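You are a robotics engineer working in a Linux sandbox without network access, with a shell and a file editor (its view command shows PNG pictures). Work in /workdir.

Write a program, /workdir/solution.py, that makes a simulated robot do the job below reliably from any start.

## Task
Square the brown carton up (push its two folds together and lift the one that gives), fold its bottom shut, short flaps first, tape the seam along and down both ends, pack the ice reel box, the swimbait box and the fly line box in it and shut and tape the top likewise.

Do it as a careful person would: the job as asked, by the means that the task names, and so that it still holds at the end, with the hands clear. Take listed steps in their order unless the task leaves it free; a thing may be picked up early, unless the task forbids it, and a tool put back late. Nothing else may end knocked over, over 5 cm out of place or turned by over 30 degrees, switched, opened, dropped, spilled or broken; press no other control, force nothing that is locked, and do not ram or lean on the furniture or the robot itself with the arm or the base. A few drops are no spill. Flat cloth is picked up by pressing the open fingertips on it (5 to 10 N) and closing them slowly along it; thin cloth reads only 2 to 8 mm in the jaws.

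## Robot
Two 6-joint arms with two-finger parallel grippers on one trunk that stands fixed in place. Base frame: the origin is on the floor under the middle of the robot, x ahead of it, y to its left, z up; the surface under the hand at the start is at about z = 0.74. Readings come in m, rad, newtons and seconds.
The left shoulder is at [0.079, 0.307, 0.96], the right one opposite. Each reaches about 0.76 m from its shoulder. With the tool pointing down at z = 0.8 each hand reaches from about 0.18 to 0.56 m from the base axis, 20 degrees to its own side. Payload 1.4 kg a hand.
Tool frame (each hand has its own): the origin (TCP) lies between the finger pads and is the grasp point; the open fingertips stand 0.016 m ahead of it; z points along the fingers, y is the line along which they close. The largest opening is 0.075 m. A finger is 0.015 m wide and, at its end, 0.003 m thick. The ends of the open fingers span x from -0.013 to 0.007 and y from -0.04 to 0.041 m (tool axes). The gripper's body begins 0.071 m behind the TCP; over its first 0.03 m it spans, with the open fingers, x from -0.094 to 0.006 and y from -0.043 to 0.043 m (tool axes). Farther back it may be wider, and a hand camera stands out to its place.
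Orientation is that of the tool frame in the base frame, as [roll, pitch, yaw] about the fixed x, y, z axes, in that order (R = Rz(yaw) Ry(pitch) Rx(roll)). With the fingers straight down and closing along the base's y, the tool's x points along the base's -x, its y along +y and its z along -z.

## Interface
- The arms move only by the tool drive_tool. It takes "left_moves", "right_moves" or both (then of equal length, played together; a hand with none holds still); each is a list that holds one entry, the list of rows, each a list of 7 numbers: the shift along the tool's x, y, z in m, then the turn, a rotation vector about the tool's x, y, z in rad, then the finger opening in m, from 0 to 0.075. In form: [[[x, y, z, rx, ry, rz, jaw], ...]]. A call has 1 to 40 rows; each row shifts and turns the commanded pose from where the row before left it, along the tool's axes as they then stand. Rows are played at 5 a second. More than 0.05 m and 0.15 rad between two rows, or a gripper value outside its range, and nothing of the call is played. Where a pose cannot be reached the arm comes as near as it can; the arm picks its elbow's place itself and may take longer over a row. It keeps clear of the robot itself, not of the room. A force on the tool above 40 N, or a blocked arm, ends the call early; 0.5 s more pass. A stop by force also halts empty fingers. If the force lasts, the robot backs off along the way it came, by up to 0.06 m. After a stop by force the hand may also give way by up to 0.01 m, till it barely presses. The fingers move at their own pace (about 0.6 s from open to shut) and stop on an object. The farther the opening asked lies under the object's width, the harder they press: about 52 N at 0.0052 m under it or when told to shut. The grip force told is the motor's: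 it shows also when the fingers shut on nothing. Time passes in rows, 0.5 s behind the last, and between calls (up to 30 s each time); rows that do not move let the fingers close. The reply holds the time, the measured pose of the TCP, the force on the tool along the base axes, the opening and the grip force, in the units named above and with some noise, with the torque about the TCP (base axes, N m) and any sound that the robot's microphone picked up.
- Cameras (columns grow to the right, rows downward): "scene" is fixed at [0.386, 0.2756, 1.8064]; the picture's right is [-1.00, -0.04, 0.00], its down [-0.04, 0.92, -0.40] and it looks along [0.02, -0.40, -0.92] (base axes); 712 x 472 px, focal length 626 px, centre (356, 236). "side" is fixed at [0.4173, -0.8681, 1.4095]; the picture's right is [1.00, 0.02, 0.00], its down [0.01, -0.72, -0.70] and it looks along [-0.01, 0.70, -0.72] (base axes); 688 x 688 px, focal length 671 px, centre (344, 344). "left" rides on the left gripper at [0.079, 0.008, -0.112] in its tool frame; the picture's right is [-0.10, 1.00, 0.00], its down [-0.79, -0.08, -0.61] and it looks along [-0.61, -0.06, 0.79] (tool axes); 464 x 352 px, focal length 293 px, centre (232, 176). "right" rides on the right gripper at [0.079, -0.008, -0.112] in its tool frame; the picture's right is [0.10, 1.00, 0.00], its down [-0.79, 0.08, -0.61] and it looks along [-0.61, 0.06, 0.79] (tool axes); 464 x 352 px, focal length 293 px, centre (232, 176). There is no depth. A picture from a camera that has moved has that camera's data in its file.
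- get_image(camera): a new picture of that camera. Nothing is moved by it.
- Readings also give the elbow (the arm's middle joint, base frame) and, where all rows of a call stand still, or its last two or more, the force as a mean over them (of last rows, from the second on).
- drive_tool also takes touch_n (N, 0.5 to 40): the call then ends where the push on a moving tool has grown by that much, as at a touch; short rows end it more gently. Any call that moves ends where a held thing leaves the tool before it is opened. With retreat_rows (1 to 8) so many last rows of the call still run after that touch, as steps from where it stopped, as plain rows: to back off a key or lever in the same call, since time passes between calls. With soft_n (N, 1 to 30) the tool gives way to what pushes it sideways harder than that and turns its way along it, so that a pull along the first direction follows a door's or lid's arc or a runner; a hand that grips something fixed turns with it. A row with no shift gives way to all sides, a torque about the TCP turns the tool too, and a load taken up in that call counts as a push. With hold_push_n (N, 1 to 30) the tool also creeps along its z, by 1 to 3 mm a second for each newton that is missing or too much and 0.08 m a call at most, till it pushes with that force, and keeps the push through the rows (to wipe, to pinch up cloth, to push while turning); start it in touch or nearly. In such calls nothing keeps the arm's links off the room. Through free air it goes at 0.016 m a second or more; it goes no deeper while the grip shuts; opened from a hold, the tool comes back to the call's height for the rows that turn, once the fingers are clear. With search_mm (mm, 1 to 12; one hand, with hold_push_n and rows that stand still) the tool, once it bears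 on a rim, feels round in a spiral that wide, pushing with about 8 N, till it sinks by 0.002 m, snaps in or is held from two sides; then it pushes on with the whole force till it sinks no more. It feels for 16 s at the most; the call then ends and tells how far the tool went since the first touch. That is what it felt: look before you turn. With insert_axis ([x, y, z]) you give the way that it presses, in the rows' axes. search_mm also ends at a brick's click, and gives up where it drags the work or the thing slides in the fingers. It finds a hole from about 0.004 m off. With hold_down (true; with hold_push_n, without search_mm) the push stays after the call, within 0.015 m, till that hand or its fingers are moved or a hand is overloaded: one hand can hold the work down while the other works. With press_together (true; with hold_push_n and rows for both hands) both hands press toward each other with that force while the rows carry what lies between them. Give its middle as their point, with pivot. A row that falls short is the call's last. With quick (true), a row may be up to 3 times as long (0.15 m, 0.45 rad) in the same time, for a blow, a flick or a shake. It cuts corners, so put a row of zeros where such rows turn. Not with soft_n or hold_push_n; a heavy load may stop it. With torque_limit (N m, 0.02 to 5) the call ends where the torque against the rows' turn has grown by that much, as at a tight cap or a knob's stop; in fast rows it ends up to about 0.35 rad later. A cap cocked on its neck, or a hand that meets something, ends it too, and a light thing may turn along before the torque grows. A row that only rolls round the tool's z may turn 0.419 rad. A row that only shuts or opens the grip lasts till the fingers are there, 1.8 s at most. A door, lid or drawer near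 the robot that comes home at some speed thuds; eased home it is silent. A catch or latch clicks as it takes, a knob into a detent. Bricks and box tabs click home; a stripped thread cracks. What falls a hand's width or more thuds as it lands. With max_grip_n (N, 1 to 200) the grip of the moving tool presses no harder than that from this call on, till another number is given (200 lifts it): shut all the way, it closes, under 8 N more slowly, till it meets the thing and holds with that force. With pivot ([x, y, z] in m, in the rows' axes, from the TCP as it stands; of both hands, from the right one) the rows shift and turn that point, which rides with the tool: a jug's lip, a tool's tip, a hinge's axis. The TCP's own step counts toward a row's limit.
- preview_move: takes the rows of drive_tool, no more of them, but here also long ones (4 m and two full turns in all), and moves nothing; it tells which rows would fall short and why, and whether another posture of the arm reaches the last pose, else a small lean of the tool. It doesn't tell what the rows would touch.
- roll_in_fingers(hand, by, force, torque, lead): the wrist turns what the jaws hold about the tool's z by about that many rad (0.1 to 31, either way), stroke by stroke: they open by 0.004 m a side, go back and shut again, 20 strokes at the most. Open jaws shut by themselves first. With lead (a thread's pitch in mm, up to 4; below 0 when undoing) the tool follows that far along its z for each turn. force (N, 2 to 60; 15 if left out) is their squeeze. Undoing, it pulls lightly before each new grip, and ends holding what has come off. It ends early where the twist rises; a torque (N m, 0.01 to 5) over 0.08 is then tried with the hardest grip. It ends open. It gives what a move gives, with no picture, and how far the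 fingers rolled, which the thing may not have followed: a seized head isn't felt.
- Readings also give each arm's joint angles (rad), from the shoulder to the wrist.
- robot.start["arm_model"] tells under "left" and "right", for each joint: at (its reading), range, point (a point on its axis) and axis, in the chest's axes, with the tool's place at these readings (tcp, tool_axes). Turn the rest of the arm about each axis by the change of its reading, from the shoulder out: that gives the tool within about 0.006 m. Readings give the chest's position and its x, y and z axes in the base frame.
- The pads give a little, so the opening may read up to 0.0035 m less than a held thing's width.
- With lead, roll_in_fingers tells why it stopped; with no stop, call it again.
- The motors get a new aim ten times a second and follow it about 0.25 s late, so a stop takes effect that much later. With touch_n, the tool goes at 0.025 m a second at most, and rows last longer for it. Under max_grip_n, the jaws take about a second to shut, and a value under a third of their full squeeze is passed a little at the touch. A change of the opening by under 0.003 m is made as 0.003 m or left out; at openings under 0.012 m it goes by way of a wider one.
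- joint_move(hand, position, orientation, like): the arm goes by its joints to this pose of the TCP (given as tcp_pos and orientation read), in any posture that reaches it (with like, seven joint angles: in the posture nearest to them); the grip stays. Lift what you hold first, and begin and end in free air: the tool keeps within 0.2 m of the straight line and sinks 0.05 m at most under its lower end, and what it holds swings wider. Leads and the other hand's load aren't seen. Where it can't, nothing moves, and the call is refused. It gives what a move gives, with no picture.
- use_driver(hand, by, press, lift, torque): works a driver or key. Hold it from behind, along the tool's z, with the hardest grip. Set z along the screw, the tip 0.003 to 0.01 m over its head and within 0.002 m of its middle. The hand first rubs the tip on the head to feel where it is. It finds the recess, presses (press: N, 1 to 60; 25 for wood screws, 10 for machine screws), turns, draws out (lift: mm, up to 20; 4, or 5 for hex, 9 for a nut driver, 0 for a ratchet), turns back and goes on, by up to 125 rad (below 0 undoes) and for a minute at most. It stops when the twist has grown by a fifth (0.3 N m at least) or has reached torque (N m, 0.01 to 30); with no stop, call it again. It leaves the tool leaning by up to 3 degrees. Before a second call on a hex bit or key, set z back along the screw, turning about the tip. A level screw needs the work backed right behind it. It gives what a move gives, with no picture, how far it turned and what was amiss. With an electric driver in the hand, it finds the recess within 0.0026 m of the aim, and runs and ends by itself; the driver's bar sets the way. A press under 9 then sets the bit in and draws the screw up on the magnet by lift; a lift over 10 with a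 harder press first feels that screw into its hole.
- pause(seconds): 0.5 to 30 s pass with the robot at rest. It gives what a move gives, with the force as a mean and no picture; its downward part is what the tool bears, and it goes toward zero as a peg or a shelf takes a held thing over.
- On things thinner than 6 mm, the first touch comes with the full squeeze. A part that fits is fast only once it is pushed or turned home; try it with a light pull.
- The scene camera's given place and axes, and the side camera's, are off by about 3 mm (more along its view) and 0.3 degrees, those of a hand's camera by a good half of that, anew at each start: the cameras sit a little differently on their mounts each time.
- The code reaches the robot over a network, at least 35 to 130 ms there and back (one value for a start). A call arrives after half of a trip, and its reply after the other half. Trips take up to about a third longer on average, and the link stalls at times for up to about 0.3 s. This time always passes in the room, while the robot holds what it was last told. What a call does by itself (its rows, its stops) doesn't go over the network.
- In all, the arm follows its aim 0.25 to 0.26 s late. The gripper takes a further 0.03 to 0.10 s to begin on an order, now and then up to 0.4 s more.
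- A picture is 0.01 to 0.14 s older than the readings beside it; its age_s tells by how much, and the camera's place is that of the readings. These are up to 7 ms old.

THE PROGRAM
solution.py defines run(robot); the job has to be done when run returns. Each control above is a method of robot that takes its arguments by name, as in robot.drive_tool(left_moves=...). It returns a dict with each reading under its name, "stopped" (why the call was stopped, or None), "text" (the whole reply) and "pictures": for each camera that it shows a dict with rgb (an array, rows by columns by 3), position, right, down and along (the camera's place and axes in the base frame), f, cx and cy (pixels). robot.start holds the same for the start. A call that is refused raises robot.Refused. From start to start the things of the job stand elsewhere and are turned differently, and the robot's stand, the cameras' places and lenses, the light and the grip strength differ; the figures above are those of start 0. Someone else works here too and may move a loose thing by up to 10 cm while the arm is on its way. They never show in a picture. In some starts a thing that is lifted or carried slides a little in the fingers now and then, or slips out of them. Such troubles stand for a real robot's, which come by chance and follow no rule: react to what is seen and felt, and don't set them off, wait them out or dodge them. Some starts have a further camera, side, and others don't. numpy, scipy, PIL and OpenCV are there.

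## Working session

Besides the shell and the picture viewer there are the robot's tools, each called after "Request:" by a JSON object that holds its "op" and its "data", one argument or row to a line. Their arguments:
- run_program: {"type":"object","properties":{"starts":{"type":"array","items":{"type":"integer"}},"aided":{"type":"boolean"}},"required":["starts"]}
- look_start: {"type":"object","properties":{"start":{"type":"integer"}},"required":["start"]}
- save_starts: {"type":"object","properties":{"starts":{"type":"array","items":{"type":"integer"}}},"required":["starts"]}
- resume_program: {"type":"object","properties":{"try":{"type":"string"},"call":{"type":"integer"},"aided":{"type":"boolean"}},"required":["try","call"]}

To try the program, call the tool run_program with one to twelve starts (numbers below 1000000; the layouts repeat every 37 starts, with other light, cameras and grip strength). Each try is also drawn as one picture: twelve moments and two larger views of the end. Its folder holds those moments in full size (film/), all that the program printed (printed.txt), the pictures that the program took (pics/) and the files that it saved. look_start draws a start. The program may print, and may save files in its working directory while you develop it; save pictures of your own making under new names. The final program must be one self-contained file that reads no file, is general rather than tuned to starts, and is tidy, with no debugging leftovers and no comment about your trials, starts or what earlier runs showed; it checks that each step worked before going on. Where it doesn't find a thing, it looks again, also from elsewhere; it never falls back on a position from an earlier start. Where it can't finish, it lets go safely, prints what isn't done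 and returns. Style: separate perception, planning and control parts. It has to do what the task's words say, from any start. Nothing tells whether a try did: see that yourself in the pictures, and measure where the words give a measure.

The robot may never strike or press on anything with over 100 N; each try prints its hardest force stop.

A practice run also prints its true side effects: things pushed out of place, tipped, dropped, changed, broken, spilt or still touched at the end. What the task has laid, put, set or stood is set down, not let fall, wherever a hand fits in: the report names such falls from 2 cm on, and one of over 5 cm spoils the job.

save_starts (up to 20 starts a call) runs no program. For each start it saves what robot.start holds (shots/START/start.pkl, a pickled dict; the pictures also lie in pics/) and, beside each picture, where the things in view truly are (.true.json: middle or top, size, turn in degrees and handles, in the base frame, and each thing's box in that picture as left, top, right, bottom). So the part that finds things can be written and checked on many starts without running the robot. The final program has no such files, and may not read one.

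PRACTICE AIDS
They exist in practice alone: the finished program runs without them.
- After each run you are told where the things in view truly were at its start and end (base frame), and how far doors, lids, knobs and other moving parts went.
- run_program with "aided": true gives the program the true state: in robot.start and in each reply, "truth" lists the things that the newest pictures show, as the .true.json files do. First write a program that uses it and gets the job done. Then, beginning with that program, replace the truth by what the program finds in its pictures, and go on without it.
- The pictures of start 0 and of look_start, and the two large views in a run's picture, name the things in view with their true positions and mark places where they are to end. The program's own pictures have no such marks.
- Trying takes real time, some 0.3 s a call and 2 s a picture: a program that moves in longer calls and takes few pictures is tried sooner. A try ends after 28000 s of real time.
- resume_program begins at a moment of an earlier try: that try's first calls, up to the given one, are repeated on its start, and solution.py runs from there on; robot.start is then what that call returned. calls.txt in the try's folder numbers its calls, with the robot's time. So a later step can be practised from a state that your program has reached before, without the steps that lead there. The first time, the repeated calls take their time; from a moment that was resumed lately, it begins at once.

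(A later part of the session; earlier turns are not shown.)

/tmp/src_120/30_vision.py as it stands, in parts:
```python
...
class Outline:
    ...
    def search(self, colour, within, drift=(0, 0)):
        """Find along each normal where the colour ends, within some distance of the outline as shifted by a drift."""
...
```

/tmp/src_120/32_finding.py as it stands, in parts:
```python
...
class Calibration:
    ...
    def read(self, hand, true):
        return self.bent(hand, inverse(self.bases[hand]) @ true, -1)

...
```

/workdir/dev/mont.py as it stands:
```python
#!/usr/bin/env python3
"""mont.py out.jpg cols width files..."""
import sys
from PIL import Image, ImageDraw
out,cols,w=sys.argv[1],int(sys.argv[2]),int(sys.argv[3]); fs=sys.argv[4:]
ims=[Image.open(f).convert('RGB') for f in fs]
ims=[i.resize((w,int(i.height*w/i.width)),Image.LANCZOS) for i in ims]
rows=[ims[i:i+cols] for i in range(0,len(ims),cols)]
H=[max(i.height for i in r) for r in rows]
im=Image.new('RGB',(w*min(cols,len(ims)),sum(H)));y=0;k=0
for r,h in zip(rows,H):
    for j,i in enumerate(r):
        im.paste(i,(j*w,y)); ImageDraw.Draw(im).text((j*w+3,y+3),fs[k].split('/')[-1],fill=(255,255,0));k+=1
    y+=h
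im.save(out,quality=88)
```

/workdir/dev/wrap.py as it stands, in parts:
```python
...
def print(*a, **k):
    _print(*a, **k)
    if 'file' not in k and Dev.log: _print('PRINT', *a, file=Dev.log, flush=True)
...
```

```bash
cd /workdir && P=runs/121_start253/pics; python3 dev/mont.py v/a.jpg 4 340 $P/124_side.png $P/139_side.png $P/148_side.png $P/163_side.png  $P/123_scene.png $P/138_scene.png $P/147_scene.png $P/162_scene.png $P/125_left.png $P/126_right.png $P/141_left.png $P/146_right.png $P/205_side.png $P/219_side.png $P/206_left.png $P/207_right.png
```

```text
(no output)
```

View /workdir/v/a.jpg

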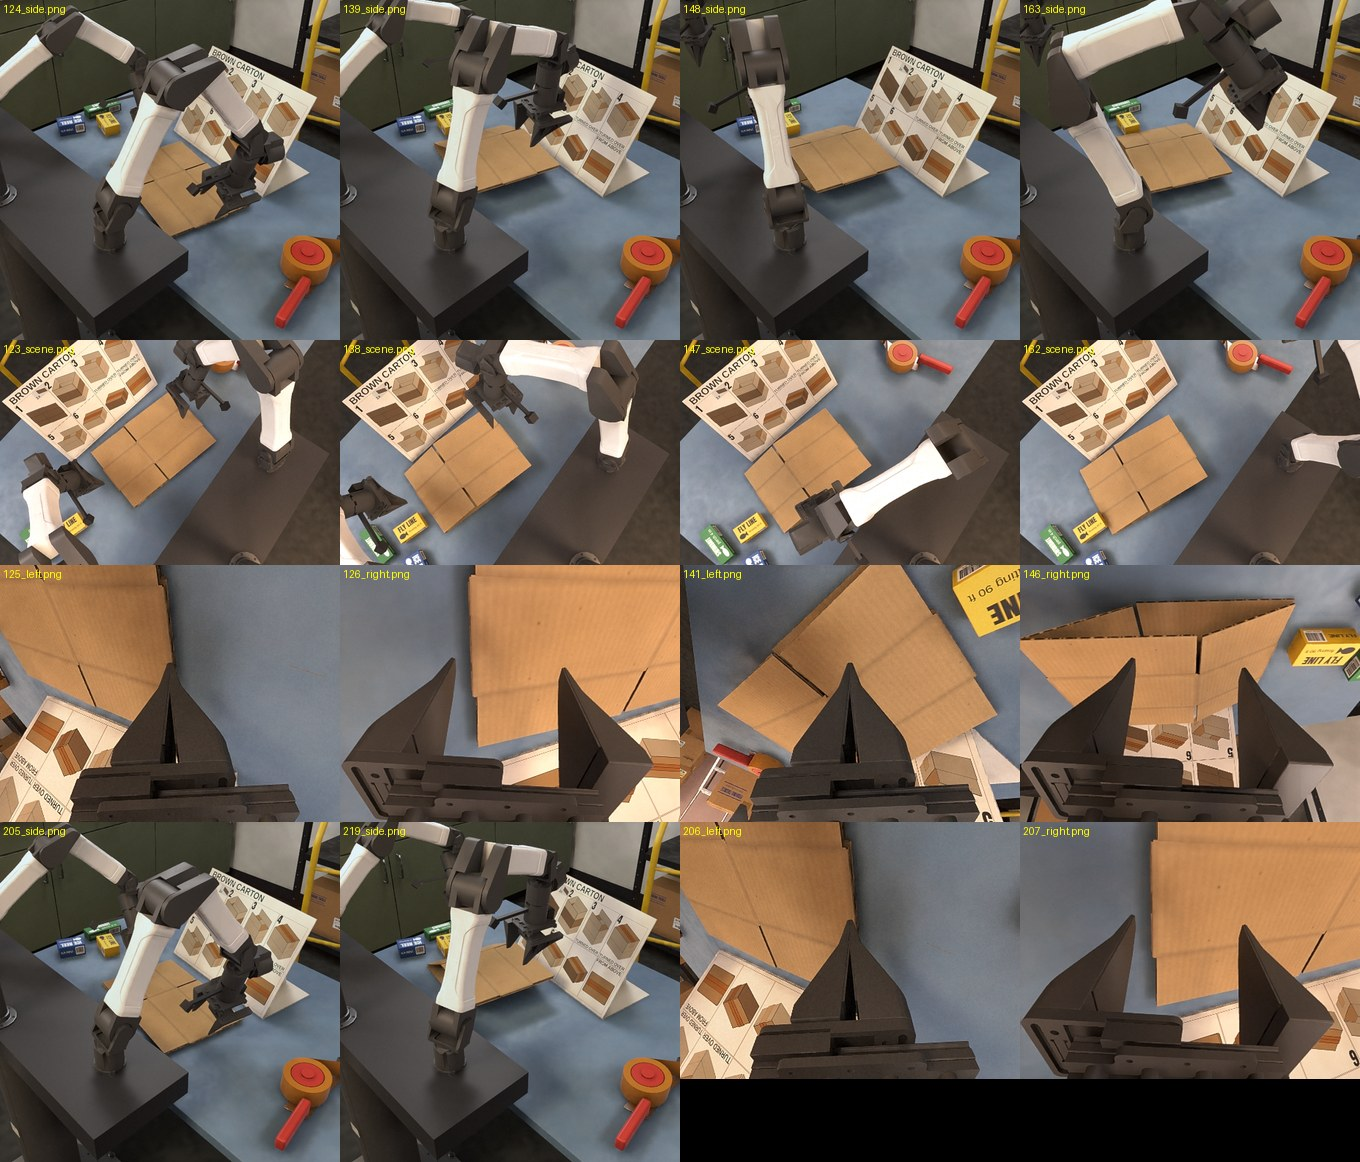

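```bash
cd /workdir && cat > exp/sqlog.py <<'E'
import glob,re,sys
import numpy as np
ok=[];bad=[]
for f in sorted(glob.glob('runs/'+(sys.argv[1] if len(sys.argv)>1 else '1[0-2]')+'*/log.txt')):
    L=open(f).read().split('\n'); idx=[i for i,l in enumerate(L) if re.search(r'\] square:\d+ \| l.*\| r',l)]
    for a in idx[::1]:
        if 'w2 ' not in L[a] and not re.search(r' w[3-9]\?? ',L[a]) and 'w2?' not in L[a]: continue
        B=[l for l in L[a:a+14] if re.search(r'square:|!|PRINT|pause',l) and 'travel' not in l][:7]
        (ok if any(re.search(r'pause \(8,\) w13[45]',l) for l in B) else bad).append((f[5:-8],B))
def short(l): return re.sub(r' b [0-9? -]* t [0-9? -]*@',' @',re.sub(r'^\[\S+ \S+ square:\d+','',l))[:250]
print(len(ok),len(bad))
def col(k,pat): 
    v=[re.search(pat,B[k]) for _,B in ok if len(B)>k]; return np.array([[float(x) for x in m.group(1).split()] for m in v if m])
for k,n in ((1,'lift'),(2,'steady'),(4,'over')):
    for nm,pat in (('e',r'r\[[^]]*\] e\[([^]]*)\]'),('F',r'r\[[^]]*\] e\[[^]]*\] \S+ F\[([^]]*)\]')):
        print(n,nm,np.percentile(col(k,pat),[0,5,50,95,100],axis=0).T[1:].tolist())
for f,B in bad[-7:]:
    print('==',f)
    for l in B[:6]: print('  ',short(l))
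E
python3 exp/sqlog.py
```

```text
63 5
lift e [[-15.0, -8.0, -6.0, -4.0, -3.0], [-4.0, -2.0, 0.0, 1.0, 1.0]]
lift F [[-3.0, -3.0, -2.0, -1.0, -1.0], [-1.0, 0.0, 3.0, 6.0, 8.0]]
steady e [[-2.0, 1.0, 8.0, 12.899999999999999, 17.0], [11.0, 13.0, 15.0, 16.0, 17.0]]
steady F [[-4.0, -4.0, -2.0, 0.0, 0.0], [20.0, 21.0, 23.0, 25.0, 27.0]]
over e [[-12.0, -7.0, -4.0, 0.0, 3.0], [6.0, 12.0, 13.0, 14.899999999999999, 15.0]]
over F [[-8.0, -4.0, -3.0, -1.0, 0.0], [14.0, 17.0, 21.0, 24.0, 26.0]]
== 108_start304
    | l[0.438 0.063 0.75 ] e[-3.  1.  3.] 0.6d F[-0.  3.  5.] g0 f0:table-5 | r[ 0.376 -0.319  0.766] e[-0.  0.  4.] 0.4d F[ 1. -0. 13.] g74 f0:table-3 w2 @0.420,-0.075,0.742 y-100 t0
   [98 153s]    ! ['stopped in row 4 (right hand): the arm was blocked (hand on something outside); the commanded pose is now the measured one']
   PRINT trying again: stopped in row 4 (right hand): the arm was blocked (hand on something outside); the commanded pose is now the measured one
== 109_start318
    | l[0.433 0.107 0.749] e[0. 2. 2.] 0.4d F[-2.  3.  5.] g0 f0:table-6 | r[ 0.363 -0.275  0.766] e[-2.  0.  4.] 0.6d F[ 1. -2. 13.] g74 f0:table-3 w2 @0.412,-0.031,0.742 y-100 t0
   [122 200s]    ! ['stopped in row 18 (left hand): the force on the tool passed its limit at 41 N (the readings are from after the stop); the commanded pose is now the measured one']
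   PRINT trying again: stopped in row 18 (left hand): the force on the tool passed its limit at 41 N (the readings are from after the stop); the commanded pose is now the measured one
== 109_start318
    | l[0.431 0.125 0.75 ] e[-2. -0.  2.] 0.5d F[0. 2. 6.] g0 f0:table-5 | r[ 0.37  -0.255  0.766] e[0. 3. 4.] 0.5d F[-0. -0. 13.] g74 f1:table-3 w2 @0.414,-0.012,0.742 y-100 t0
   [149 235s]    ! ['stopped in row 17 (left hand): the force on the tool passed its limit at 42 N (the readings are from after the stop); the commanded pose is now the measured one']
   PRINT trying again: stopped in row 17 (left hand): the force on the tool passed its limit at 42 N (the readings are from after the stop); the commanded pose is now the measured one
   [151 238s]    ! ['heard: thud']
== 119_start329
    | l[0.445 0.078 0.748] e[1. 3. 1.] 0.4d F[0. 1. 3.] g0 f1:table-7 | r[ 0.363 -0.302  0.765] e[2. 1. 4.] 0.4d F[ 1. -0.  8.] g75 f1:table-4 w2 @0.421,-0.062,0.742 y-102 t0
    | l[0.437 0.056 0.746] e[ -5. -13.  12.] 5.5d F[-2. -4.  6.] g0 f0:table-9 | r[ 0.398 -0.134  0.918] e[-0. -1.  1.] 0.5d F[-2. -0. -0.] g75 w2 @0.414,-0.094,0.742 y-102 t0
    | r[ 0.395 -0.143  0.902] e[-1. -1. -0.] 0.4d F[-1. -0.  0.] g75 w2 @0.414,-0.094,0.742 y-102 t0
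    | l[0.468 0.185 0.878] e[ 1.  2. -0.] 0.8d F[-2.  0. -0.] g0 w2 @0.414,-0.094,0.742 y-102 t0
    | r[ 0.421 -0.028  0.854] e[-1. -2.  1.] 0.3d F[-1. -1. -1.] g75 w2 @0.414,-0.094,0.742 y-102 t0
   [101 190s] pause (8,) w2 @0.414,-0.094,0.742 y-102 t0
== 119_start329
    | l[0.437 0.056 0.746] e[ -5. -13.  12.] 5.5d F[-2. -4.  6.] g0 f0:table-9 | r[ 0.398 -0.134  0.918] e[-0. -1.  1.] 0.5d F[-2. -0. -0.] g75 w2 @0.414,-0.094,0.742 y-102 t0
    | r[ 0.395 -0.143  0.902] e[-1. -1. -0.] 0.4d F[-1. -0.  0.] g75 w2 @0.414,-0.094,0.742 y-102 t0
    | l[0.468 0.185 0.878] e[ 1.  2. -0.] 0.8d F[-2.  0. -0.] g0 w2 @0.414,-0.094,0.742 y-102 t0
    | r[ 0.421 -0.028  0.854] e[-1. -2.  1.] 0.3d F[-1. -1. -1.] g75 w2 @0.414,-0.094,0.742 y-102 t0
   [101 190s] pause (8,) w2 @0.414,-0.094,0.742 y-102 t0
    | r[ 0.389 -0.182  0.942] e[ 1. -0. -2.] 0.5d F[ 0.  0. -0.] g75 w2 @0.414,-0.094,0.742 y-102 t0
```

```bash
cd /workdir && ls && wc -l src/* && ls runs | tail -30
```

```text
clean_100.py
clean_105.py
clean_118.py
clean_121.py
cov
dev
exp
old
pics
runs
shots
solution.py
src
start0
v
   125 src/10_geometry.py
    91 src/20_arm.py
   219 src/22_shapes.py
   119 src/25_clearance.py
   206 src/30_vision.py
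   355 src/32_finding.py
   161 src/40_scene.py
    80 src/42_plan_looks.py
   119 src/43_plan_flat.py
   189 src/44_plan_flaps.py
   114 src/45_plan_carry.py
   176 src/46_plan_items.py
   140 src/47_plan_gun.py
   135 src/48_plan_tape.py
   143 src/49_plan_places.py
   190 src/60_rig.py
   235 src/62_lookout.py
   557 src/70_job.py
  3354 total
119_start330
119_start331
119_start332
119_start336
120_start323
120_start324
120_start337
120_start338
120_start339
120_start340
120_start341
120_start342
120_start343
120_start344
120_start345
120_start361
121_start247
121_start248
121_start249
121_start250
121_start252
121_start253
121_start254
121_start255
121_start257
121_start258
121_start262
121_start265
122_start250
122_start253
```

```bash
cd /workdir && cat src/43_plan_flat.py
```

```text
# ----------------------------------------------------------------------------------------------
# Planning: sliding the flat carton and squaring it up. A place is the middle of the wall that it lies on
# ----------------------------------------------------------------------------------------------

FOLD, SHORT_WALL = INSIDE[0] / 2, INSIDE[1]
FLAT_MIDDLE, FLAT_SIZE = pose((SHORT_WALL / 2, 0, 0.006)), (0.372, 0.255, 0.012)
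PAD_EDGE = vec(-0.003, -OPEN / 2, 0.016)
TABLE_FRICTION = 0.38
NOTCH, OVERBENT = 0.008, 136.5 * DEG


def flat_room(scene, places):
    """How far a flat carton at these places is from other things, and its walls from the table's edge."""
    rim = Block(FLAT_MIDDLE, FLAT_SIZE).rim(0, 0.03)
    points = apply(places, rim[rim[:, 2] > 0.006])
    room = clearance(with_radii(points, np.zeros(points.shape[-2])), scene.blocks(CARTON))
    walls = apply(places, np.column_stack(grid((-FOLD, FOLD + SHORT_WALL), (-0.02, 0.02), [0])))
    return room, scene.inland(walls).min(axis=-1)


def lowest_tip(axes):
    return TIP - np.clip(5 * axes[..., 2, :], -1, 1) * (0.008, 0.002, 0)


def pressed_along(hand, axes, spots, push):
    """A stroke in which the fingertips come down on something, slide it through these spots and let go."""
    pulls = TABLE_FRICTION * push * unit(np.gradient(spots, axis=0) + 1e-9) - push * Z
    spots = np.vstack([spots[0] + 0.03 * Z, spots[0], spots[0], spots, spots[-1], spots[-1], spots[-1] + 0.03 * Z])
    forces = np.vstack([np.zeros((2, 3)), -push * Z, pulls, -push * Z, np.zeros((2, 3))])
    return Stroke(hand, placed(lowest_tip(axes), axes, spots), forces)


def plan_slide(scene, goal):
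    """Strokes in which both hands press on top of the carton and slide it toward a pose; and how far it gets."""
    carton, axes, plans = scene.carton, attitudes(range(0, 46, 15), 30), []
    axes, hull, flat = axes[np.abs(axes[:, 2, 0]) < 0.45], carton.hull(), carton.is_flat()
    height = 0.009 if flat else hull.corners()[:, 2].max() - TABLE
    for share, order in itertools.product((1, 0.6, 0.35), (HANDS, HANDS[::-1])):
        way = between(carton.frame, goal, np.linspace(0, share, 9))
        pick, inset = grid(np.arange(len(axes)), vec(0, 0.2))
        trailing = -0.15 * height * unit(way[-1, :3, 3] - way[0, :3, 3] + 1e-9) @ way[0, :3, :3] * (0, 1, 1)
        spots, tools, scores = {}, {}, {}
        for hand, end in zip(order, (-1, 1)):
            spots[hand] = apply(way, end * (0.8 - inset[:, None]) * hull.half[0] * X + trailing)
            spots[hand][..., 2] = TABLE + height
            tools[hand] = placed(TIP, axes[pick], spots[hand][::4])
            scores[hand] = worth(hand, np.concatenate([tools[hand], shifted(tools[hand][::2], 0.03 * Z)]), 0,
                                 scene.blocks(CARTON)) - inset / 5
            palms = arm_balls(hand, shifted(tools[hand][0], -height * Z), 0)[:, PALM.start:]
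            scores[hand] = np.minimum(scores[hand], PER_METRE * clearance(palms, [TABLE_BLOCK]) - 0.08)
        try:
            chosen, score = best_pair(tools, scores, dict.fromkeys(HANDS, 0), "slide the carton")
        except Mishap:
            continue
        strokes = [pressed_along(hand, axes[pick[chosen[hand]]], spots[hand][:, chosen[hand]], 9 if flat else 5)
                   for hand in HANDS]
        plans.append((min(score, 0.2) + 0.15 * share, strokes, way[-1]))
        if score > 0.15:
            break
    if not plans:
        raise NoWay("the arms find no way to slide the carton")
    return max(plans, key=lambda plan: plan[0])[1:]


class Squaring:
    """The left hand props one fold; a pad of the open right hand pushes the other fold and swings it up and over."""

    def __init__(self, place, opened):
        self.place, self.opened = place, opened
        self.levels = dict.fromkeys(HANDS, 0.0)

    def prop(self, back, height):
        axes = tool_axes(swung(-Z, X, 35 * DEG), -Y)
        return self.place @ placed(TIP, axes, vec(-FOLD - back, 0, self.levels["left"] + height))

    def pad(self, angle, out, up, tilt=20):
        """The pad's edge at an offset from the fold, as that stands with the walls opened by this angle."""
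        spot = FOLD * X + SHORT_WALL * swung(X, Z, angle) + vec(out, 0, self.levels["right"] + up)
        return self.place @ placed(PAD_EDGE, tool_axes(swung(-Z, -X, tilt * DEG), -Y), spot)

    def beside(self, height):
        """Both hands a little outside the folds of the flat carton."""
        return {"left": self.prop(0.02, height), "right": self.pad(0, 0.018, height)}

    def lift(self):
        """Both hands' strokes, from beside the folds till the walls stand upright. All slack is taken up first."""
        angles = vec(0, 0, 0, 6, 10, 15, 22, 30, 40, 50, 60, 70, 80, 90) * DEG
        angles = np.maximum(angles, self.opened)
        squeeze = np.interp(angles / DEG, (6, 10, 15, 22, 30, 50), (26, 14, 6, 4, 2, 0))
        squeeze *= np.append((0, 0.15), np.ones(len(angles) - 2))
        depths = np.append((0.011, 0.009), np.full(len(angles) - 2, 0.006))
        pads = [self.pad(angle, -depth, NOTCH - SHORT_WALL * np.sin(FLAT)) for angle, depth in zip(angles, depths)]
        props = [self.prop(0.02, 0.001), self.prop(0.004, 0.001)] + [self.prop(0.004, 0)] * (len(pads) + 1)
        pads = np.concatenate([[self.pad(angles[0], 0.018, NOTCH - SHORT_WALL * np.sin(FLAT))] * 3, pads])
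        squeeze = np.append(np.zeros(3), squeeze)[:, None]
        down = 8 * (np.arange(len(pads)) > 1)[:, None] * Z
        toward = unit(apply(self.place, -FOLD * X) - apply(pads, PAD_EDGE))
        return [Stroke("left", props, 0.85 * squeeze * self.place[:3, 0] - down),
                Stroke("right", pads, squeeze * toward, PAD_EDGE)]

    def steady(self):
        """The pad bears down on the upper corner, so that the carton stays put without the left hand."""
        return self.pad(88 * DEG, -0.002, BOARD - 0.016)

    def overbend(self):
        """The creases spring back, so the corner is taken far beyond upright."""
        return [self.pad(angle, -0.002, BOARD - 0.012, 8) for angle in np.linspace(93 * DEG, OVERBENT, 8)]

    def release(self):
        back = [self.pad(angle * DEG, -0.002, BOARD - 0.009, 8) for angle in (135, 120, 105, 95, 85, 75)]
        return back + [self.pad(75 * DEG, 0.01, 0.04, 8)]

    def worth(self, blocks):
        """The worth of squaring at each of a stack of places."""
        left = [self.prop(0.02, 0.004), self.prop(0.13, 0.13)]
        right = [self.pad(0, 0.018, 0.004), self.pad(SHUT, 0, 0), self.pad(OVERBENT, 0, 0, 8)]
        return worth("right", right, OPEN, blocks, score=worth("left", left, 0, blocks))
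```

```bash
cd /workdir && sed -n 1,330p src/70_job.py
```

```text
# ----------------------------------------------------------------------------------------------
# Control: the job, step by step
# ----------------------------------------------------------------------------------------------

class Job:
    def __init__(self, robot):
        self.scene = Scene()
        self.rig = Rig(robot, self.scene)
        self.lookout = Lookout(self.rig)
        self.squaring_place = self.squaring_worth = self.gun_home = self.taken_from = None
        self.gun_taken = self.taped = self.flap_doubted = False
        self.packed = {}

    def steps(self):
        return [("finding the things", self.survey),
                ("making room", self.make_room),
                ("laying the carton straight", self.lay_straight),
                ("squaring the carton up", self.square_up),
                ("standing the carton bottom up", self.stand_up),
                ("folding the bottom's short flaps", self.shut_shorts),
                ("folding the bottom's long flaps", self.shut_longs),
                ("taping the bottom", self.seal),
                ("turning the carton over", self.turn_over),
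                *[("packing the " + name, functools.partial(self.pack, name)) for name in PACKING],
                ("folding the top's short flaps", self.shut_shorts),
                ("folding the top's long flaps", self.shut_longs),
                ("taping the top", self.seal),
                ("putting the tape gun back", self.return_gun)]

    def achieve(self, done, act, attempts=4):
        """Act until a check is passed; after a mishap, back out and take stock before going on."""
        tried = 0
        while tried < attempts:
            try:
                if done():
                    return
                act()
                tried += 1
            except Mishap as mishap:
                print("trying again:", mishap)
                self.recover(closely=tried > 0 or not isinstance(mishap, Moved))
                tried += 0.5 if isinstance(mishap, Moved) else 1
        if not done():
            raise Stuck("too many attempts have failed")

    def clear_hands(self):
        """Back out of the work, lay down what is held and draw the arms back."""
        rig = self.rig
        for attempt in range(4):
            with contextlib.suppress(Mishap):
                rig.withdraw()
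                if attempt % 2:
                    rig.rest(*set(HANDS) - set(rig.held))
                for hand, (name, _) in list(rig.held.items()):
                    if name == GUN:
                        self.lay_gun(self.taken_from)
                    else:
                        self.set_down(hand, self.taken_from, leeway=0.01 + 0.01 * attempt)
                return rig.rest(*HANDS)
        if rig.held:
            raise Stuck("a hand cannot lay down what it holds")

    def let_go(self):
        """End with empty hands; what cannot be laid at its place is lowered onto whatever lies under it."""
        rig = self.rig
        with contextlib.suppress(Stuck):
            return self.clear_hands()
        for hand in list(rig.held):
            with contextlib.suppress(Mishap):
                tool = rig.at(hand)
                rig.follow({hand: [shifted(tool, (TABLE - tool[2, 3]) * Z)]}, 0.03, touch_n=10)
            rig.release(hand)
            rig.set_fingers(hand, OPEN)
        with contextlib.suppress(Stuck):
            self.clear_hands()

    def recover(self, closely):
        self.clear_hands()
        views, fallen = self.lookout.views(), self.rig.fallen
        with contextlib.suppress(Mishap):
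            self.lookout.relocate_carton(views, closely)
            views += self.lookout.look_over_boxes() if closely else []
            for name in [GUN, *ITEMS]:
                if name in fallen and name in ITEMS and self.lookout.sees_inside("left", name):
                    self.note_packed(name)
                elif name in fallen:
                    self.lookout.find_anew(name, views)
                    self.lookout.inspect_anew(name)
                elif name in self.scene.things:
                    self.lookout.locate(name, views)

    def approach(self, name, goals, opening=None):
        """Bring hands to poses near a thing and look again. Gives the small shift that the new look asks for."""
        before = self.scene.things[name].frame
        for hand, goal in goals.items():
            self.rig.travel(hand, goal, opening[hand] if isinstance(opening, dict) else opening)
        views = self.lookout.views(*goals)
        now = self.lookout.locate(name, views).frame
        if name in ITEMS:
            self.lookout.check_boxes(views, but=name)
        distance, angle = gap(before, now)
        if distance > 0.015 or angle > 6 * DEG:
            raise Moved(f"the {name} is not where it was")
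        return now @ inverse(before)

    def survey(self):
        self.lookout.survey()
        self.gun_home = self.scene.things[GUN].frame

    # Boxes

    def take(self, name, hand, grip):
        rig, box = self.rig, self.scene.things[name]
        tool = self.approach(name, {hand: shifted(box.frame @ grip, HOVER * Z)}, OPEN) @ box.frame @ grip
        rig.follow({hand: [shifted(tool, 0.03 * Z), tool]}, 0.08)
        rig.set_fingers(hand, 0, force=12, rows=6)
        if abs(rig.gap(hand) - width_in(box, grip) + 0.002) > 0.006:
            rig.set_fingers(hand, OPEN)
            raise Mishap(f"the grip has missed the {name}")
        self.taken_from = rig.hold(hand, name, grip, tool)
        rig.follow({hand: [shifted(tool, 0.025 * Z)]}, 0.08)

    def transfer(self, name, goals):
        """Carry a box to one of these poses. One that is out of reach is drawn nearer, once its way is free."""
        scene = self.scene
        try:
            hand, grip, goal = plan_transfer(scene, name, goals)
        except NoWay:
            with contextlib.suppress(NoWay):
                return self.push(name, *plan_hook(scene, name))
            name, hand, grip, goal = plan_clearing(scene, name, needed_room(scene, self.squaring_place))
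        self.take(name, hand, grip)
        self.set_down(hand, goal)

    def set_down(self, hand, goal, leeway=0.008):
        rig, (name, grip) = self.rig, self.rig.held[hand]
        goal = free_spot(self.scene, name, hand, grip, goal)
        rig.travel(hand, shifted(goal @ grip, HOVER * Z))
        self.lookout.check_boxes(self.lookout.views(hand), but=name)
        rig.lower(hand, [shifted(goal @ grip, -0.001 * Z)], leeway)
        rig.release(hand)
        rig.set_fingers(hand, OPEN)
        self.scene.put(at(self.scene.things[name], goal))
        rig.follow({hand: [shifted(goal @ grip, HOVER * Z)]})
        self.lookout.locate(name, self.lookout.views(hand))

    def push(self, name, stroke, goal):
        """Move a thing toward a pose without gripping it; the gun may roll over on the way."""
        shift = self.approach(name, {stroke.hand: stroke.tools[0]}, 0)
        self.rig.play(stroke.moved(shift), speed=0.05)
        self.scene.put(at(self.scene.things[name], shift @ goal))
        if name == GUN:
            return self.lookout.inspect_anew(name)
        self.lookout.inspect(name, [stroke.hand])

    def make_room(self):
        self.squaring_place, self.squaring_worth = plan_squaring_place(self.scene.without(*ITEMS))
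        self.clear_way(0.012)

    def boxes_left_first(self):
        return sorted(set(ITEMS) & set(self.scene.things), key=lambda name: -self.scene.things[name].frame[1, 3])

    def clear_way(self, leeway=0.025):
        """Set aside any box that lies where the carton is to go; someone may have moved one there."""
        scene, views = self.scene, self.lookout.views()
        for name in [GUN, *self.boxes_left_first()]:
            self.lookout.locate(name, views)
        needed = needed_room(scene, self.squaring_place)
        for name in self.boxes_left_first():
            self.achieve(lambda: intrusion(scene.things[name], needed) < leeway,
                         lambda: self.transfer(name, parking_spots(scene, name, needed)))

    def gather_boxes(self):
        """Bring the boxes into easy reach, as far as can be, while the carton does not stand before them."""
        scene, needed = self.scene, needed_room(self.scene, self.squaring_place)
        self.clear_way()
        for name in self.boxes_left_first():
            with contextlib.suppress(Stuck):
                self.achieve(lambda: is_handy(scene, name),
                             lambda: self.transfer(name, handy_spots(scene, name, needed)), attempts=6)
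        self.clear_way()

    # The flat carton

    def lay_straight(self):
        def lies_straight():
            place, enough = self.scene.carton.place(), min(0.15, 0.7 * self.squaring_worth)
            distance, angle = gap(place, self.squaring_place)
            return (distance < 0.012 and angle < 3 * DEG or squaring_worths(self.scene, place[None])[0] > enough
                    and stand_up_worth(self.scene, place) > enough)

        self.achieve(lies_straight, lambda: self.slide(lying(self.squaring_place, FLAT)), attempts=7)

    def slide(self, goal):
        strokes, reached = plan_slide(self.scene, goal)
        shift = self.approach(CARTON, {stroke.hand: stroke.tools[0] for stroke in strokes}, 0)
        self.rig.play(*[stroke.moved(shift) for stroke in strokes], speed=0.06)
        self.scene.put(at(self.scene.carton, shift @ reached))
        self.lookout.locate(CARTON, self.lookout.views(*HANDS))

    def square_up(self):
        self.clear_way()
        self.achieve(lambda: abs(self.scene.carton.lean) < 20 * DEG, self.square, attempts=8)

    def square(self):
        if self.scene.carton.is_flat():
            self.lay_straight()
        rig, carton = self.rig, self.scene.carton
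        squaring = Squaring(carton.place(), carton.lean + SHUT)
        self.approach(CARTON, squaring.beside(0.035), {"left": 0, "right": OPEN})
        squaring.place = self.scene.carton.place()
        rig.follow({hand: [squaring.beside(0.015)[hand], tool] for hand, tool in squaring.beside(-0.006).items()}, 0.05)
        squaring.levels = {hand: np.clip(apply(rig.at(hand), point)[2] - TABLE, -0.006, 0.004)
                           for hand, point in (("left", TIP), ("right", PAD_EDGE))}
        rig.play(*squaring.lift(), speed=0.05)
        rig.follow({"right": [squaring.steady()]}, 0.04)
        rig.follow({"left": [squaring.prop(0.014, 0.01), squaring.prop(0.13, 0.13)]})
        rig.follow({"right": squaring.overbend()}, 0.04)
        rig.pause(8)
        rig.follow({"right": squaring.release()}, 0.06)
        squared, *others = opening_stages(squaring.place)
        self.scene.put(squared)
        self.lookout.inspect(CARTON, HANDS, *others)

    # Moving the carton

    def stand_up(self):
        self.clear_way()
        self.achieve(lambda: self.scene.carton.stands(), lambda: self.tip(taping_places(self.scene)), attempts=6)

    def turn_over(self):
        self.gather_boxes()
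        self.scene.put(self.scene.carton.folded(range(4), SHUT).other_end())
        self.taped = False
        self.achieve(lambda: self.scene.carton.stands(), lambda: self.tip(packing_places(self.scene)), attempts=8)

    def tip(self, places):
        """Take the carton a quarter turn nearer to standing at one of these places, from where that can be done."""
        scene = self.scene
        if scene.carton.frame[2, 2] < -0.7:
            return self.squeeze_carry(*self.plan_at(rolling_places(scene), plan_lay_down, 0.025, 8 * DEG))
        if planned_worth(plan_stand_up, scene, places) < 2 * LEAST:
            with contextlib.suppress(NoWay):
                if scene.carton.lower.min() > FOLDED:
                    self.bring_to(lying_places(scene), 0.01, 4 * DEG)
                else:
                    self.squeeze_carry(*plan_lay_down(scene)[1:])
        self.pinch_carry(*plan_stand_up(scene, places)[1:])

    def clasp(self, clasp, shift):
        self.rig.follow({clasp.hand: shift @ clasp.tools}, 0.06)
        self.rig.set_fingers(clasp.hand, clasp.shut, clasp.force, rows=5)
        if self.rig.gap(clasp.hand) < BOARD / 3:
            raise Mishap("the grip has missed the flap")

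    def unclasp(self, clasp):
        self.rig.set_fingers(clasp.hand, min(max(clasp.opening, self.rig.gap(clasp.hand) + 0.02), OPEN), rows=3)

    def pinch_carry(self, hand, grip, hover, way):
        rig, carton = self.rig, self.scene.carton
        rig.make_way(hand, way @ grip)
        clasp = Clasp(hand, [carton.frame @ hover, carton.frame @ grip])
        self.clasp(clasp, self.approach(CARTON, {hand: clasp.tools[0]}, clasp.opening))
        rig.follow({hand: way[:-1] @ grip}, 0.08, 0.45)
        rig.follow({hand: way[-1:] @ grip}, 0.04)
        self.unclasp(clasp)
        pinched = np.argmin([board.distance(apply(grip, TIP)) for board in carton.solids[1::3]])
        carried = at(carton, way[-1])
        self.scene.put(carried if carton.stands() else carried.squared(pinched))
        rig.follow({hand: [way[-1] @ hover]})
        self.lookout.inspect(CARTON, None, carried)

    def bring_to(self, places, distance=0.018, angle=6 * DEG):
        """Slide the standing carton to one of the first of these poses: by a free flap, or else by two walls."""
        scene, goals = self.scene, self.scene.carton.resting(places[:12])

        def is_there():
            scene.put(scene.carton.like(goals[0]))
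            distances, angles = gap(scene.carton.frame, goals)
            return np.any((distances < distance) & (angles < angle))

        def slide():
            try:
                plan = plan_pinch(scene, goals)[1:]
            except Mishap:
                return self.slide(goals[0])
            self.pinch_carry(*plan)

        with contextlib.suppress(Stuck):
            self.achieve(is_there, slide, attempts=3)

    def plan_at(self, places, planner, *tolerances):
        """Plan work on the carton at the first of some places; if the arms are cramped there, at the best other."""
        self.bring_to(places, *tolerances)
        if planned_worth(planner, self.scene) < 2.5 * LEAST:
            self.bring_to(best_place(self.scene, places, planner)[None], 0.008, 3 * DEG)
        return planner(self.scene)[1:]

    def squeeze_carry(self, strokes, goal):
        shift = self.approach(CARTON, {stroke.hand: stroke.tools[0] for stroke in strokes}, OPEN)
        self.rig.play(*[stroke.moved(shift) for stroke in strokes], speed=0.05, spin=0.3)
        unmoved = self.scene.carton
        self.scene.put(at(unmoved, shift @ goal))
        self.lookout.inspect(CARTON, HANDS, unmoved)

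    # Flaps

    def shut_shorts(self):
        self.achieve(lambda: not self.raised(SHORTS, CREASED), lambda: self.shut_short(self.raised(SHORTS, CREASED)[0]),
                     attempts=8)

    def shut_longs(self):
        self.achieve(lambda: not self.raised(LONGS, BENT), lambda: self.shut_long(self.raised(LONGS, BENT)[0]),
                     attempts=7)

    def raised(self, flaps, angle):
        """Those of the upper flaps that are folded by less than this angle."""
        return [index for index in flaps if self.scene.carton.upper[index] < angle]

    def shut_short(self, index):
        def is_square():
            return abs(self.scene.carton.lean) < 4 * DEG + 0.2 * self.scene.carton.upper[:2].max()

        self.achieve(is_square, self.tuck)
        if self.raised([index], FOLDED):
            self.fold(index)
        if not self.raised([index], FOLDED):
            self.crease(index)

    def shut_long(self, index):
```

```bash
cd /workdir && sed -n 330,560p src/70_job.py
```

```text
    def shut_long(self, index):
        """A long flap that does not go down has jammed on the short ones, which are then creased once more."""
        self.fold(index)
        if len(self.raised(LONGS, BENT)) == 2:
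            for short in SHORTS:
                self.shut_short(short)

    def tuck(self):
        rig, (clasps, ways) = self.rig, self.plan_at(taping_places(self.scene), plan_tuck)
        shift = self.approach(CARTON, {clasp.hand: clasp.tools[0] for clasp in clasps}, PINCH_OPENING)
        for clasp in clasps:
            self.clasp(clasp, shift)
        rig.follow({hand: shift @ way[:-3] for hand, way in ways.items()}, 0.04, 0.3)
        rig.pause(4)
        rig.follow({hand: shift @ way[-3:-1] for hand, way in ways.items()}, 0.04, 0.3)
        for clasp in clasps:
            self.unclasp(clasp)
        rig.follow({hand: shift @ way[-1:] for hand, way in ways.items()}, 0.06)
        self.scene.put(self.scene.carton.changed(lean=0.3 * self.scene.carton.lean))
        self.lookout.inspect_flaps(clasps[0].hand, [0], SPRINGS_TO * TUCK)

    def fold(self, index):
        strokes, comes, leaves = self.plan_at(taping_places(self.scene), functools.partial(plan_fold, index=index))
        shift, back = self.approach(CARTON, comes, 0), int(SPRINGS_TO * len(strokes[0].tools))
        self.rig.play(*[stroke.moved(shift) for stroke in strokes], speed=0.04, spin=0.4)
        self.rig.pause(4)
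        self.rig.follow({stroke.hand: shift @ [*stroke.tools[:back - 1:-1], leaves[stroke.hand]]
                         for stroke in strokes}, 0.06)
        self.lookout.inspect_flaps(strokes[0].hand, [index], SPRINGS_TO * BENDS[index])

    def crease(self, index):
        """Folded card springs back, so a short flap is pinched far down against its wall for a while."""
        clasp, = self.plan_at(taping_places(self.scene), functools.partial(plan_straddle, index=index))
        shift = self.approach(CARTON, {clasp.hand: clasp.tools[0]}, clasp.opening)
        self.clasp(clasp, shift)
        self.rig.pause(9)
        self.unclasp(clasp)
        self.rig.follow({clasp.hand: shift @ clasp.tools[::-1]}, 0.08)
        self.lookout.inspect_flaps(clasp.hand, [index], SHUT)

    # The tape gun

    def take_gun(self, grip):
        rig, gun = self.rig, self.scene.things[GUN]
        hover = gun.frame @ backed_off(grip)
        shift = self.approach(GUN, {"right": hover}, GUN_OPENING)
        tool = shift @ gun.frame @ grip
        rig.follow({"right": [between(shift @ hover, tool, 0.5), tool]}, 0.08, still=1)
        rig.set_fingers("right", 0, rows=5)
        if abs(rig.gap("right") - width_in(gun, grip)) > 0.004:
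            rig.set_fingers("right", GUN_OPENING)
            raise Mishap("the grip has missed the " + GUN)
        self.taken_from = rig.hold("right", GUN, grip, tool)
        if not self.gun_taken:
            self.gun_home, self.gun_taken = self.taken_from, True
        rig.follow({"right": [tool, shifted(tool, 0.03 * Z)]}, 0.06)

    def lay_gun(self, goal):
        """A gun that is left to tip over would come to rest on the lower finger, so that sinks to the table first."""
        rig, (_, grip) = self.rig, self.rig.held["right"]
        tool, hover = goal @ grip, goal @ backed_off(grip)
        tips = abs(tool[2, 1]) > 0.5
        opening = OPEN if tips and quarters_over(goal) else GUN_OPENING
        rig.travel("right", shifted(tool, 0.03 * Z))
        rig.follow({"right": [tool]}, 0.04)
        rig.release("right")
        rig.follow({"right": [tool]}, 0.04)
        rig.set_fingers("right", opening)
        self.scene.put(at(self.scene.things[GUN], goal))
        if not tips:
            rig.follow({"right": [hover]})
            return self.lookout.locate(GUN, self.lookout.views("right"))
        sunk = shifted(tool, -(clearance(arm_balls("right", tool, opening), [TABLE_BLOCK]) + 0.002) * Z)
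        rig.follow({"right": [sunk]}, 0.03, still=2)
        rig.follow({"right": [shifted(sunk, (hover - tool)[:3, 3] * (1, 1, 0)), hover]}, 0.06)
        self.lookout.inspect_anew(GUN)

    def shift_gun(self, goals):
        """Lay the gun down at one of these poses; one that has fallen is first drawn into reach and righted."""
        scene, fallen_over = self.scene, quarters_over(self.scene.things[GUN].frame)
        if fallen_over % 2 and planned_worth(plan_topple, scene):
            return self.push(GUN, *plan_topple(scene)[1:])
        try:
            grip, goal = plan_righting(scene) if fallen_over else plan_gun_shift(scene, goals)
        except NoWay:
            return self.push(GUN, *plan_drag(scene))
        self.take_gun(grip)
        self.lay_gun(goal)

    def fetch_gun(self, grip):
        """The grip for taping is mostly out of reach, so the gun is first laid down turned."""
        def is_ready():
            frame = self.scene.things[GUN].frame
            return not quarters_over(frame) and gun_worth(self.scene, frame, grip) > 2 * LEAST

        self.achieve(is_ready, lambda: self.shift_gun(gun_stands(self.scene, self.gun_home, grip)), attempts=10)
        self.take_gun(grip)

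    def return_gun(self):
        def is_home():
            distance, angle = gap(self.scene.things[GUN].frame, self.gun_home)
            return distance < 0.03 and angle < 18 * DEG and GUN not in self.rig.fallen

        near_home = around(self.gun_home, 0.016, 12 * DEG)
        self.achieve(is_home, lambda: self.shift_gun(gun_spots(self.scene, near_home, 0.003)[::5]), attempts=10)
        self.rig.rest(*HANDS)

    # Taping

    def seal(self):
        self.achieve(lambda: self.taped and self.lookout.inspect_tape(), self.tape, attempts=9)

    def tape(self):
        if GUN in self.rig.fallen and gun_is_in_the_way(self.scene):
            self.return_gun()
        self.shut_longs()
        rig, (taping,) = self.rig, self.plan_at(taping_places(self.scene), plan_taping)
        self.fetch_gun(taping.grip)
        rig.travel("right", shifted(taping.stroke("start").tools[0], 0.04 * Z))
        taping = Taping(self.scene, [self.lookout.inspect_load("right", from_aside=True)])
        rig.follow({"right": taping.stroke("start").tools[:1]}, 0.06)
        self.begin_strip(taping)
        self.end_strip(taping)
        self.taped = True
        self.lay_gun(self.taken_from)

    def roll_on(self, *strokes, **manner):
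        """Lay tape, which must be heard to come off the roll before it is heard to part. Gives how often it rips."""
        self.rig.heard.clear()
        self.rig.play(*strokes, **manner)
        sounds = [sound for sound in self.rig.heard if sound in ("rip", "snap")]
        if sounds[:1] != ["rip"]:
            raise Mishap("the tape has parted" if sounds else "the tape has not taken hold")
        return sounds.count("rip")

    def begin_strip(self, taping):
        """The left hand shuts the long flaps and holds them till the tape is up one end and over the corner.

        A flap that looks raised twice in a row is left to the closer inspection that follows the taping.
        """
        rig = self.rig
        self.approach(CARTON, {"left": taping.pressed(0, [OVER_FLAPS], [0]).tools[0]}, OPEN)
        closing = (OPEN, 0.04, 0), (0.06, 0.028, 5), (0.04, 0.013, 10), (HOLD_OPENING, 0, HOLD_PUSHES[0])
        for opening, height, push in closing:
            rig.openings["left"], hold = opening, taping.pressed(0, [height], [push])
            rig.play(hold, speed=0.04, still=1)
        if taping.left_over_top(0, rig.at("left")) > 0.01:
            raise Mishap("the long flaps do not shut")
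        self.flap_doubted = not self.lookout.sees_shut(self.lookout.views("left")) and not self.flap_doubted
        if self.flap_doubted:
            raise Mishap("a long flap has slipped past the fingers")
        self.scene.put(self.scene.carton.folded(range(4), SHUT))
        leaving = taping.pressed(0, [0, OVER_FLAPS], [0, 0])
        self.roll_on(*taping.backed("start", hold), speed=0.035, still=2)
        rig.play(*taping.backed("ease", hold), speed=0.035)
        self.lookout.glance(CARTON, self.lookout.views("left"))
        self.roll_on(taping.stroke("corner"), speed=0.035)
        rig.play(leaving, speed=0.08)
        self.lookout.glance(CARTON, self.lookout.views("left"))
        rig.rest("left")

    def end_strip(self, taping):
        rig = self.rig
        self.roll_on(taping.stroke("seam"), speed=0.04)
        rig.travel("left", taping.pressed(1, [OVER_TOP], [0]).tools[0], HOLD_OPENING)
        self.lookout.glance(CARTON, self.lookout.views("left"))
        hold = taping.pressed(1, [0, 0], [0, HOLD_PUSHES[1]])
        rig.play(hold, speed=0.05)
        if self.roll_on(*taping.backed("end", hold), speed=0.03) < 2:
            rig.play(*taping.backed("again", hold), speed=0.03)
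        rig.play(*taping.backed("cut", hold), speed=0.03, spin=0.25)
        rig.play(taping.pressed(1, [0, OVER_TOP], [0, 0]), speed=0.08)
        rig.rest("left")

    # Packing

    def pack(self, name):
        self.achieve(lambda: name in self.packed, lambda: self.put_in(name), attempts=6)

    def put_in(self, name):
        rig, scene = self.rig, self.scene
        level = FLOOR + (max(self.packed.values()) if len(self.packed) == 2 else 0)
        planner = functools.partial(plan_packing, name=name, level=level)
        try:
            hand, grip, way = self.plan_at(packing_places(scene), planner, 0.025, 10 * DEG)
        except NoWay:
            return self.fetch_box(name, packing_stands(scene, name, level))
        self.take(name, hand, grip)
        self.approach(CARTON, {hand: way[0] @ grip})
        grip = self.lookout.inspect_load(hand)
        tools = plan_packing(scene, name, level, (hand, grip))[3] @ grip
        rig.travel(hand, tools[0])
        try:
            rig.follow({hand: tools[1:3]}, 0.06)
            rig.lower(hand, tools[3:])
            rig.release(hand)
            rig.set_fingers(hand, rig.gap(hand) + 0.008)
        finally:
            rig.follow({hand: [tool for tool in tools[::-1] if tool[2, 3] > rig.at(hand)[2, 3]] or tools[:1]}, 0.08)
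        if not self.lookout.sees_inside(hand, name):
            rig.fallen.add(name)
            raise Mishap(f"the {name} is not in the carton")
        self.note_packed(name)

    def fetch_box(self, name, stands):
        """Take a box to one of these poses; to get at one that lies behind the carton, that is moved aside."""
        try:
            self.transfer(name, stands)
        except NoWay:
            self.bring_to(taping_places(self.scene))
            self.gather_boxes()

    def note_packed(self, name):
        box = self.scene.things.pop(name)
        self.rig.fallen.discard(name)
        self.packed[name] = 2 * box.solids[0].half[np.abs(box.frame[2, :3]).argmax()]


def run(robot):
    job = Job(robot)
    steps = job.steps()
    for index, (_, step) in enumerate(steps):
        try:
            step()
        except Exception as trouble:
            print(f"Giving up: {trouble}. Not done:", ", ".join(name for name, _ in steps[index:]) + ".")
            return job.let_go()
    print("The carton is packed and taped shut.")
```

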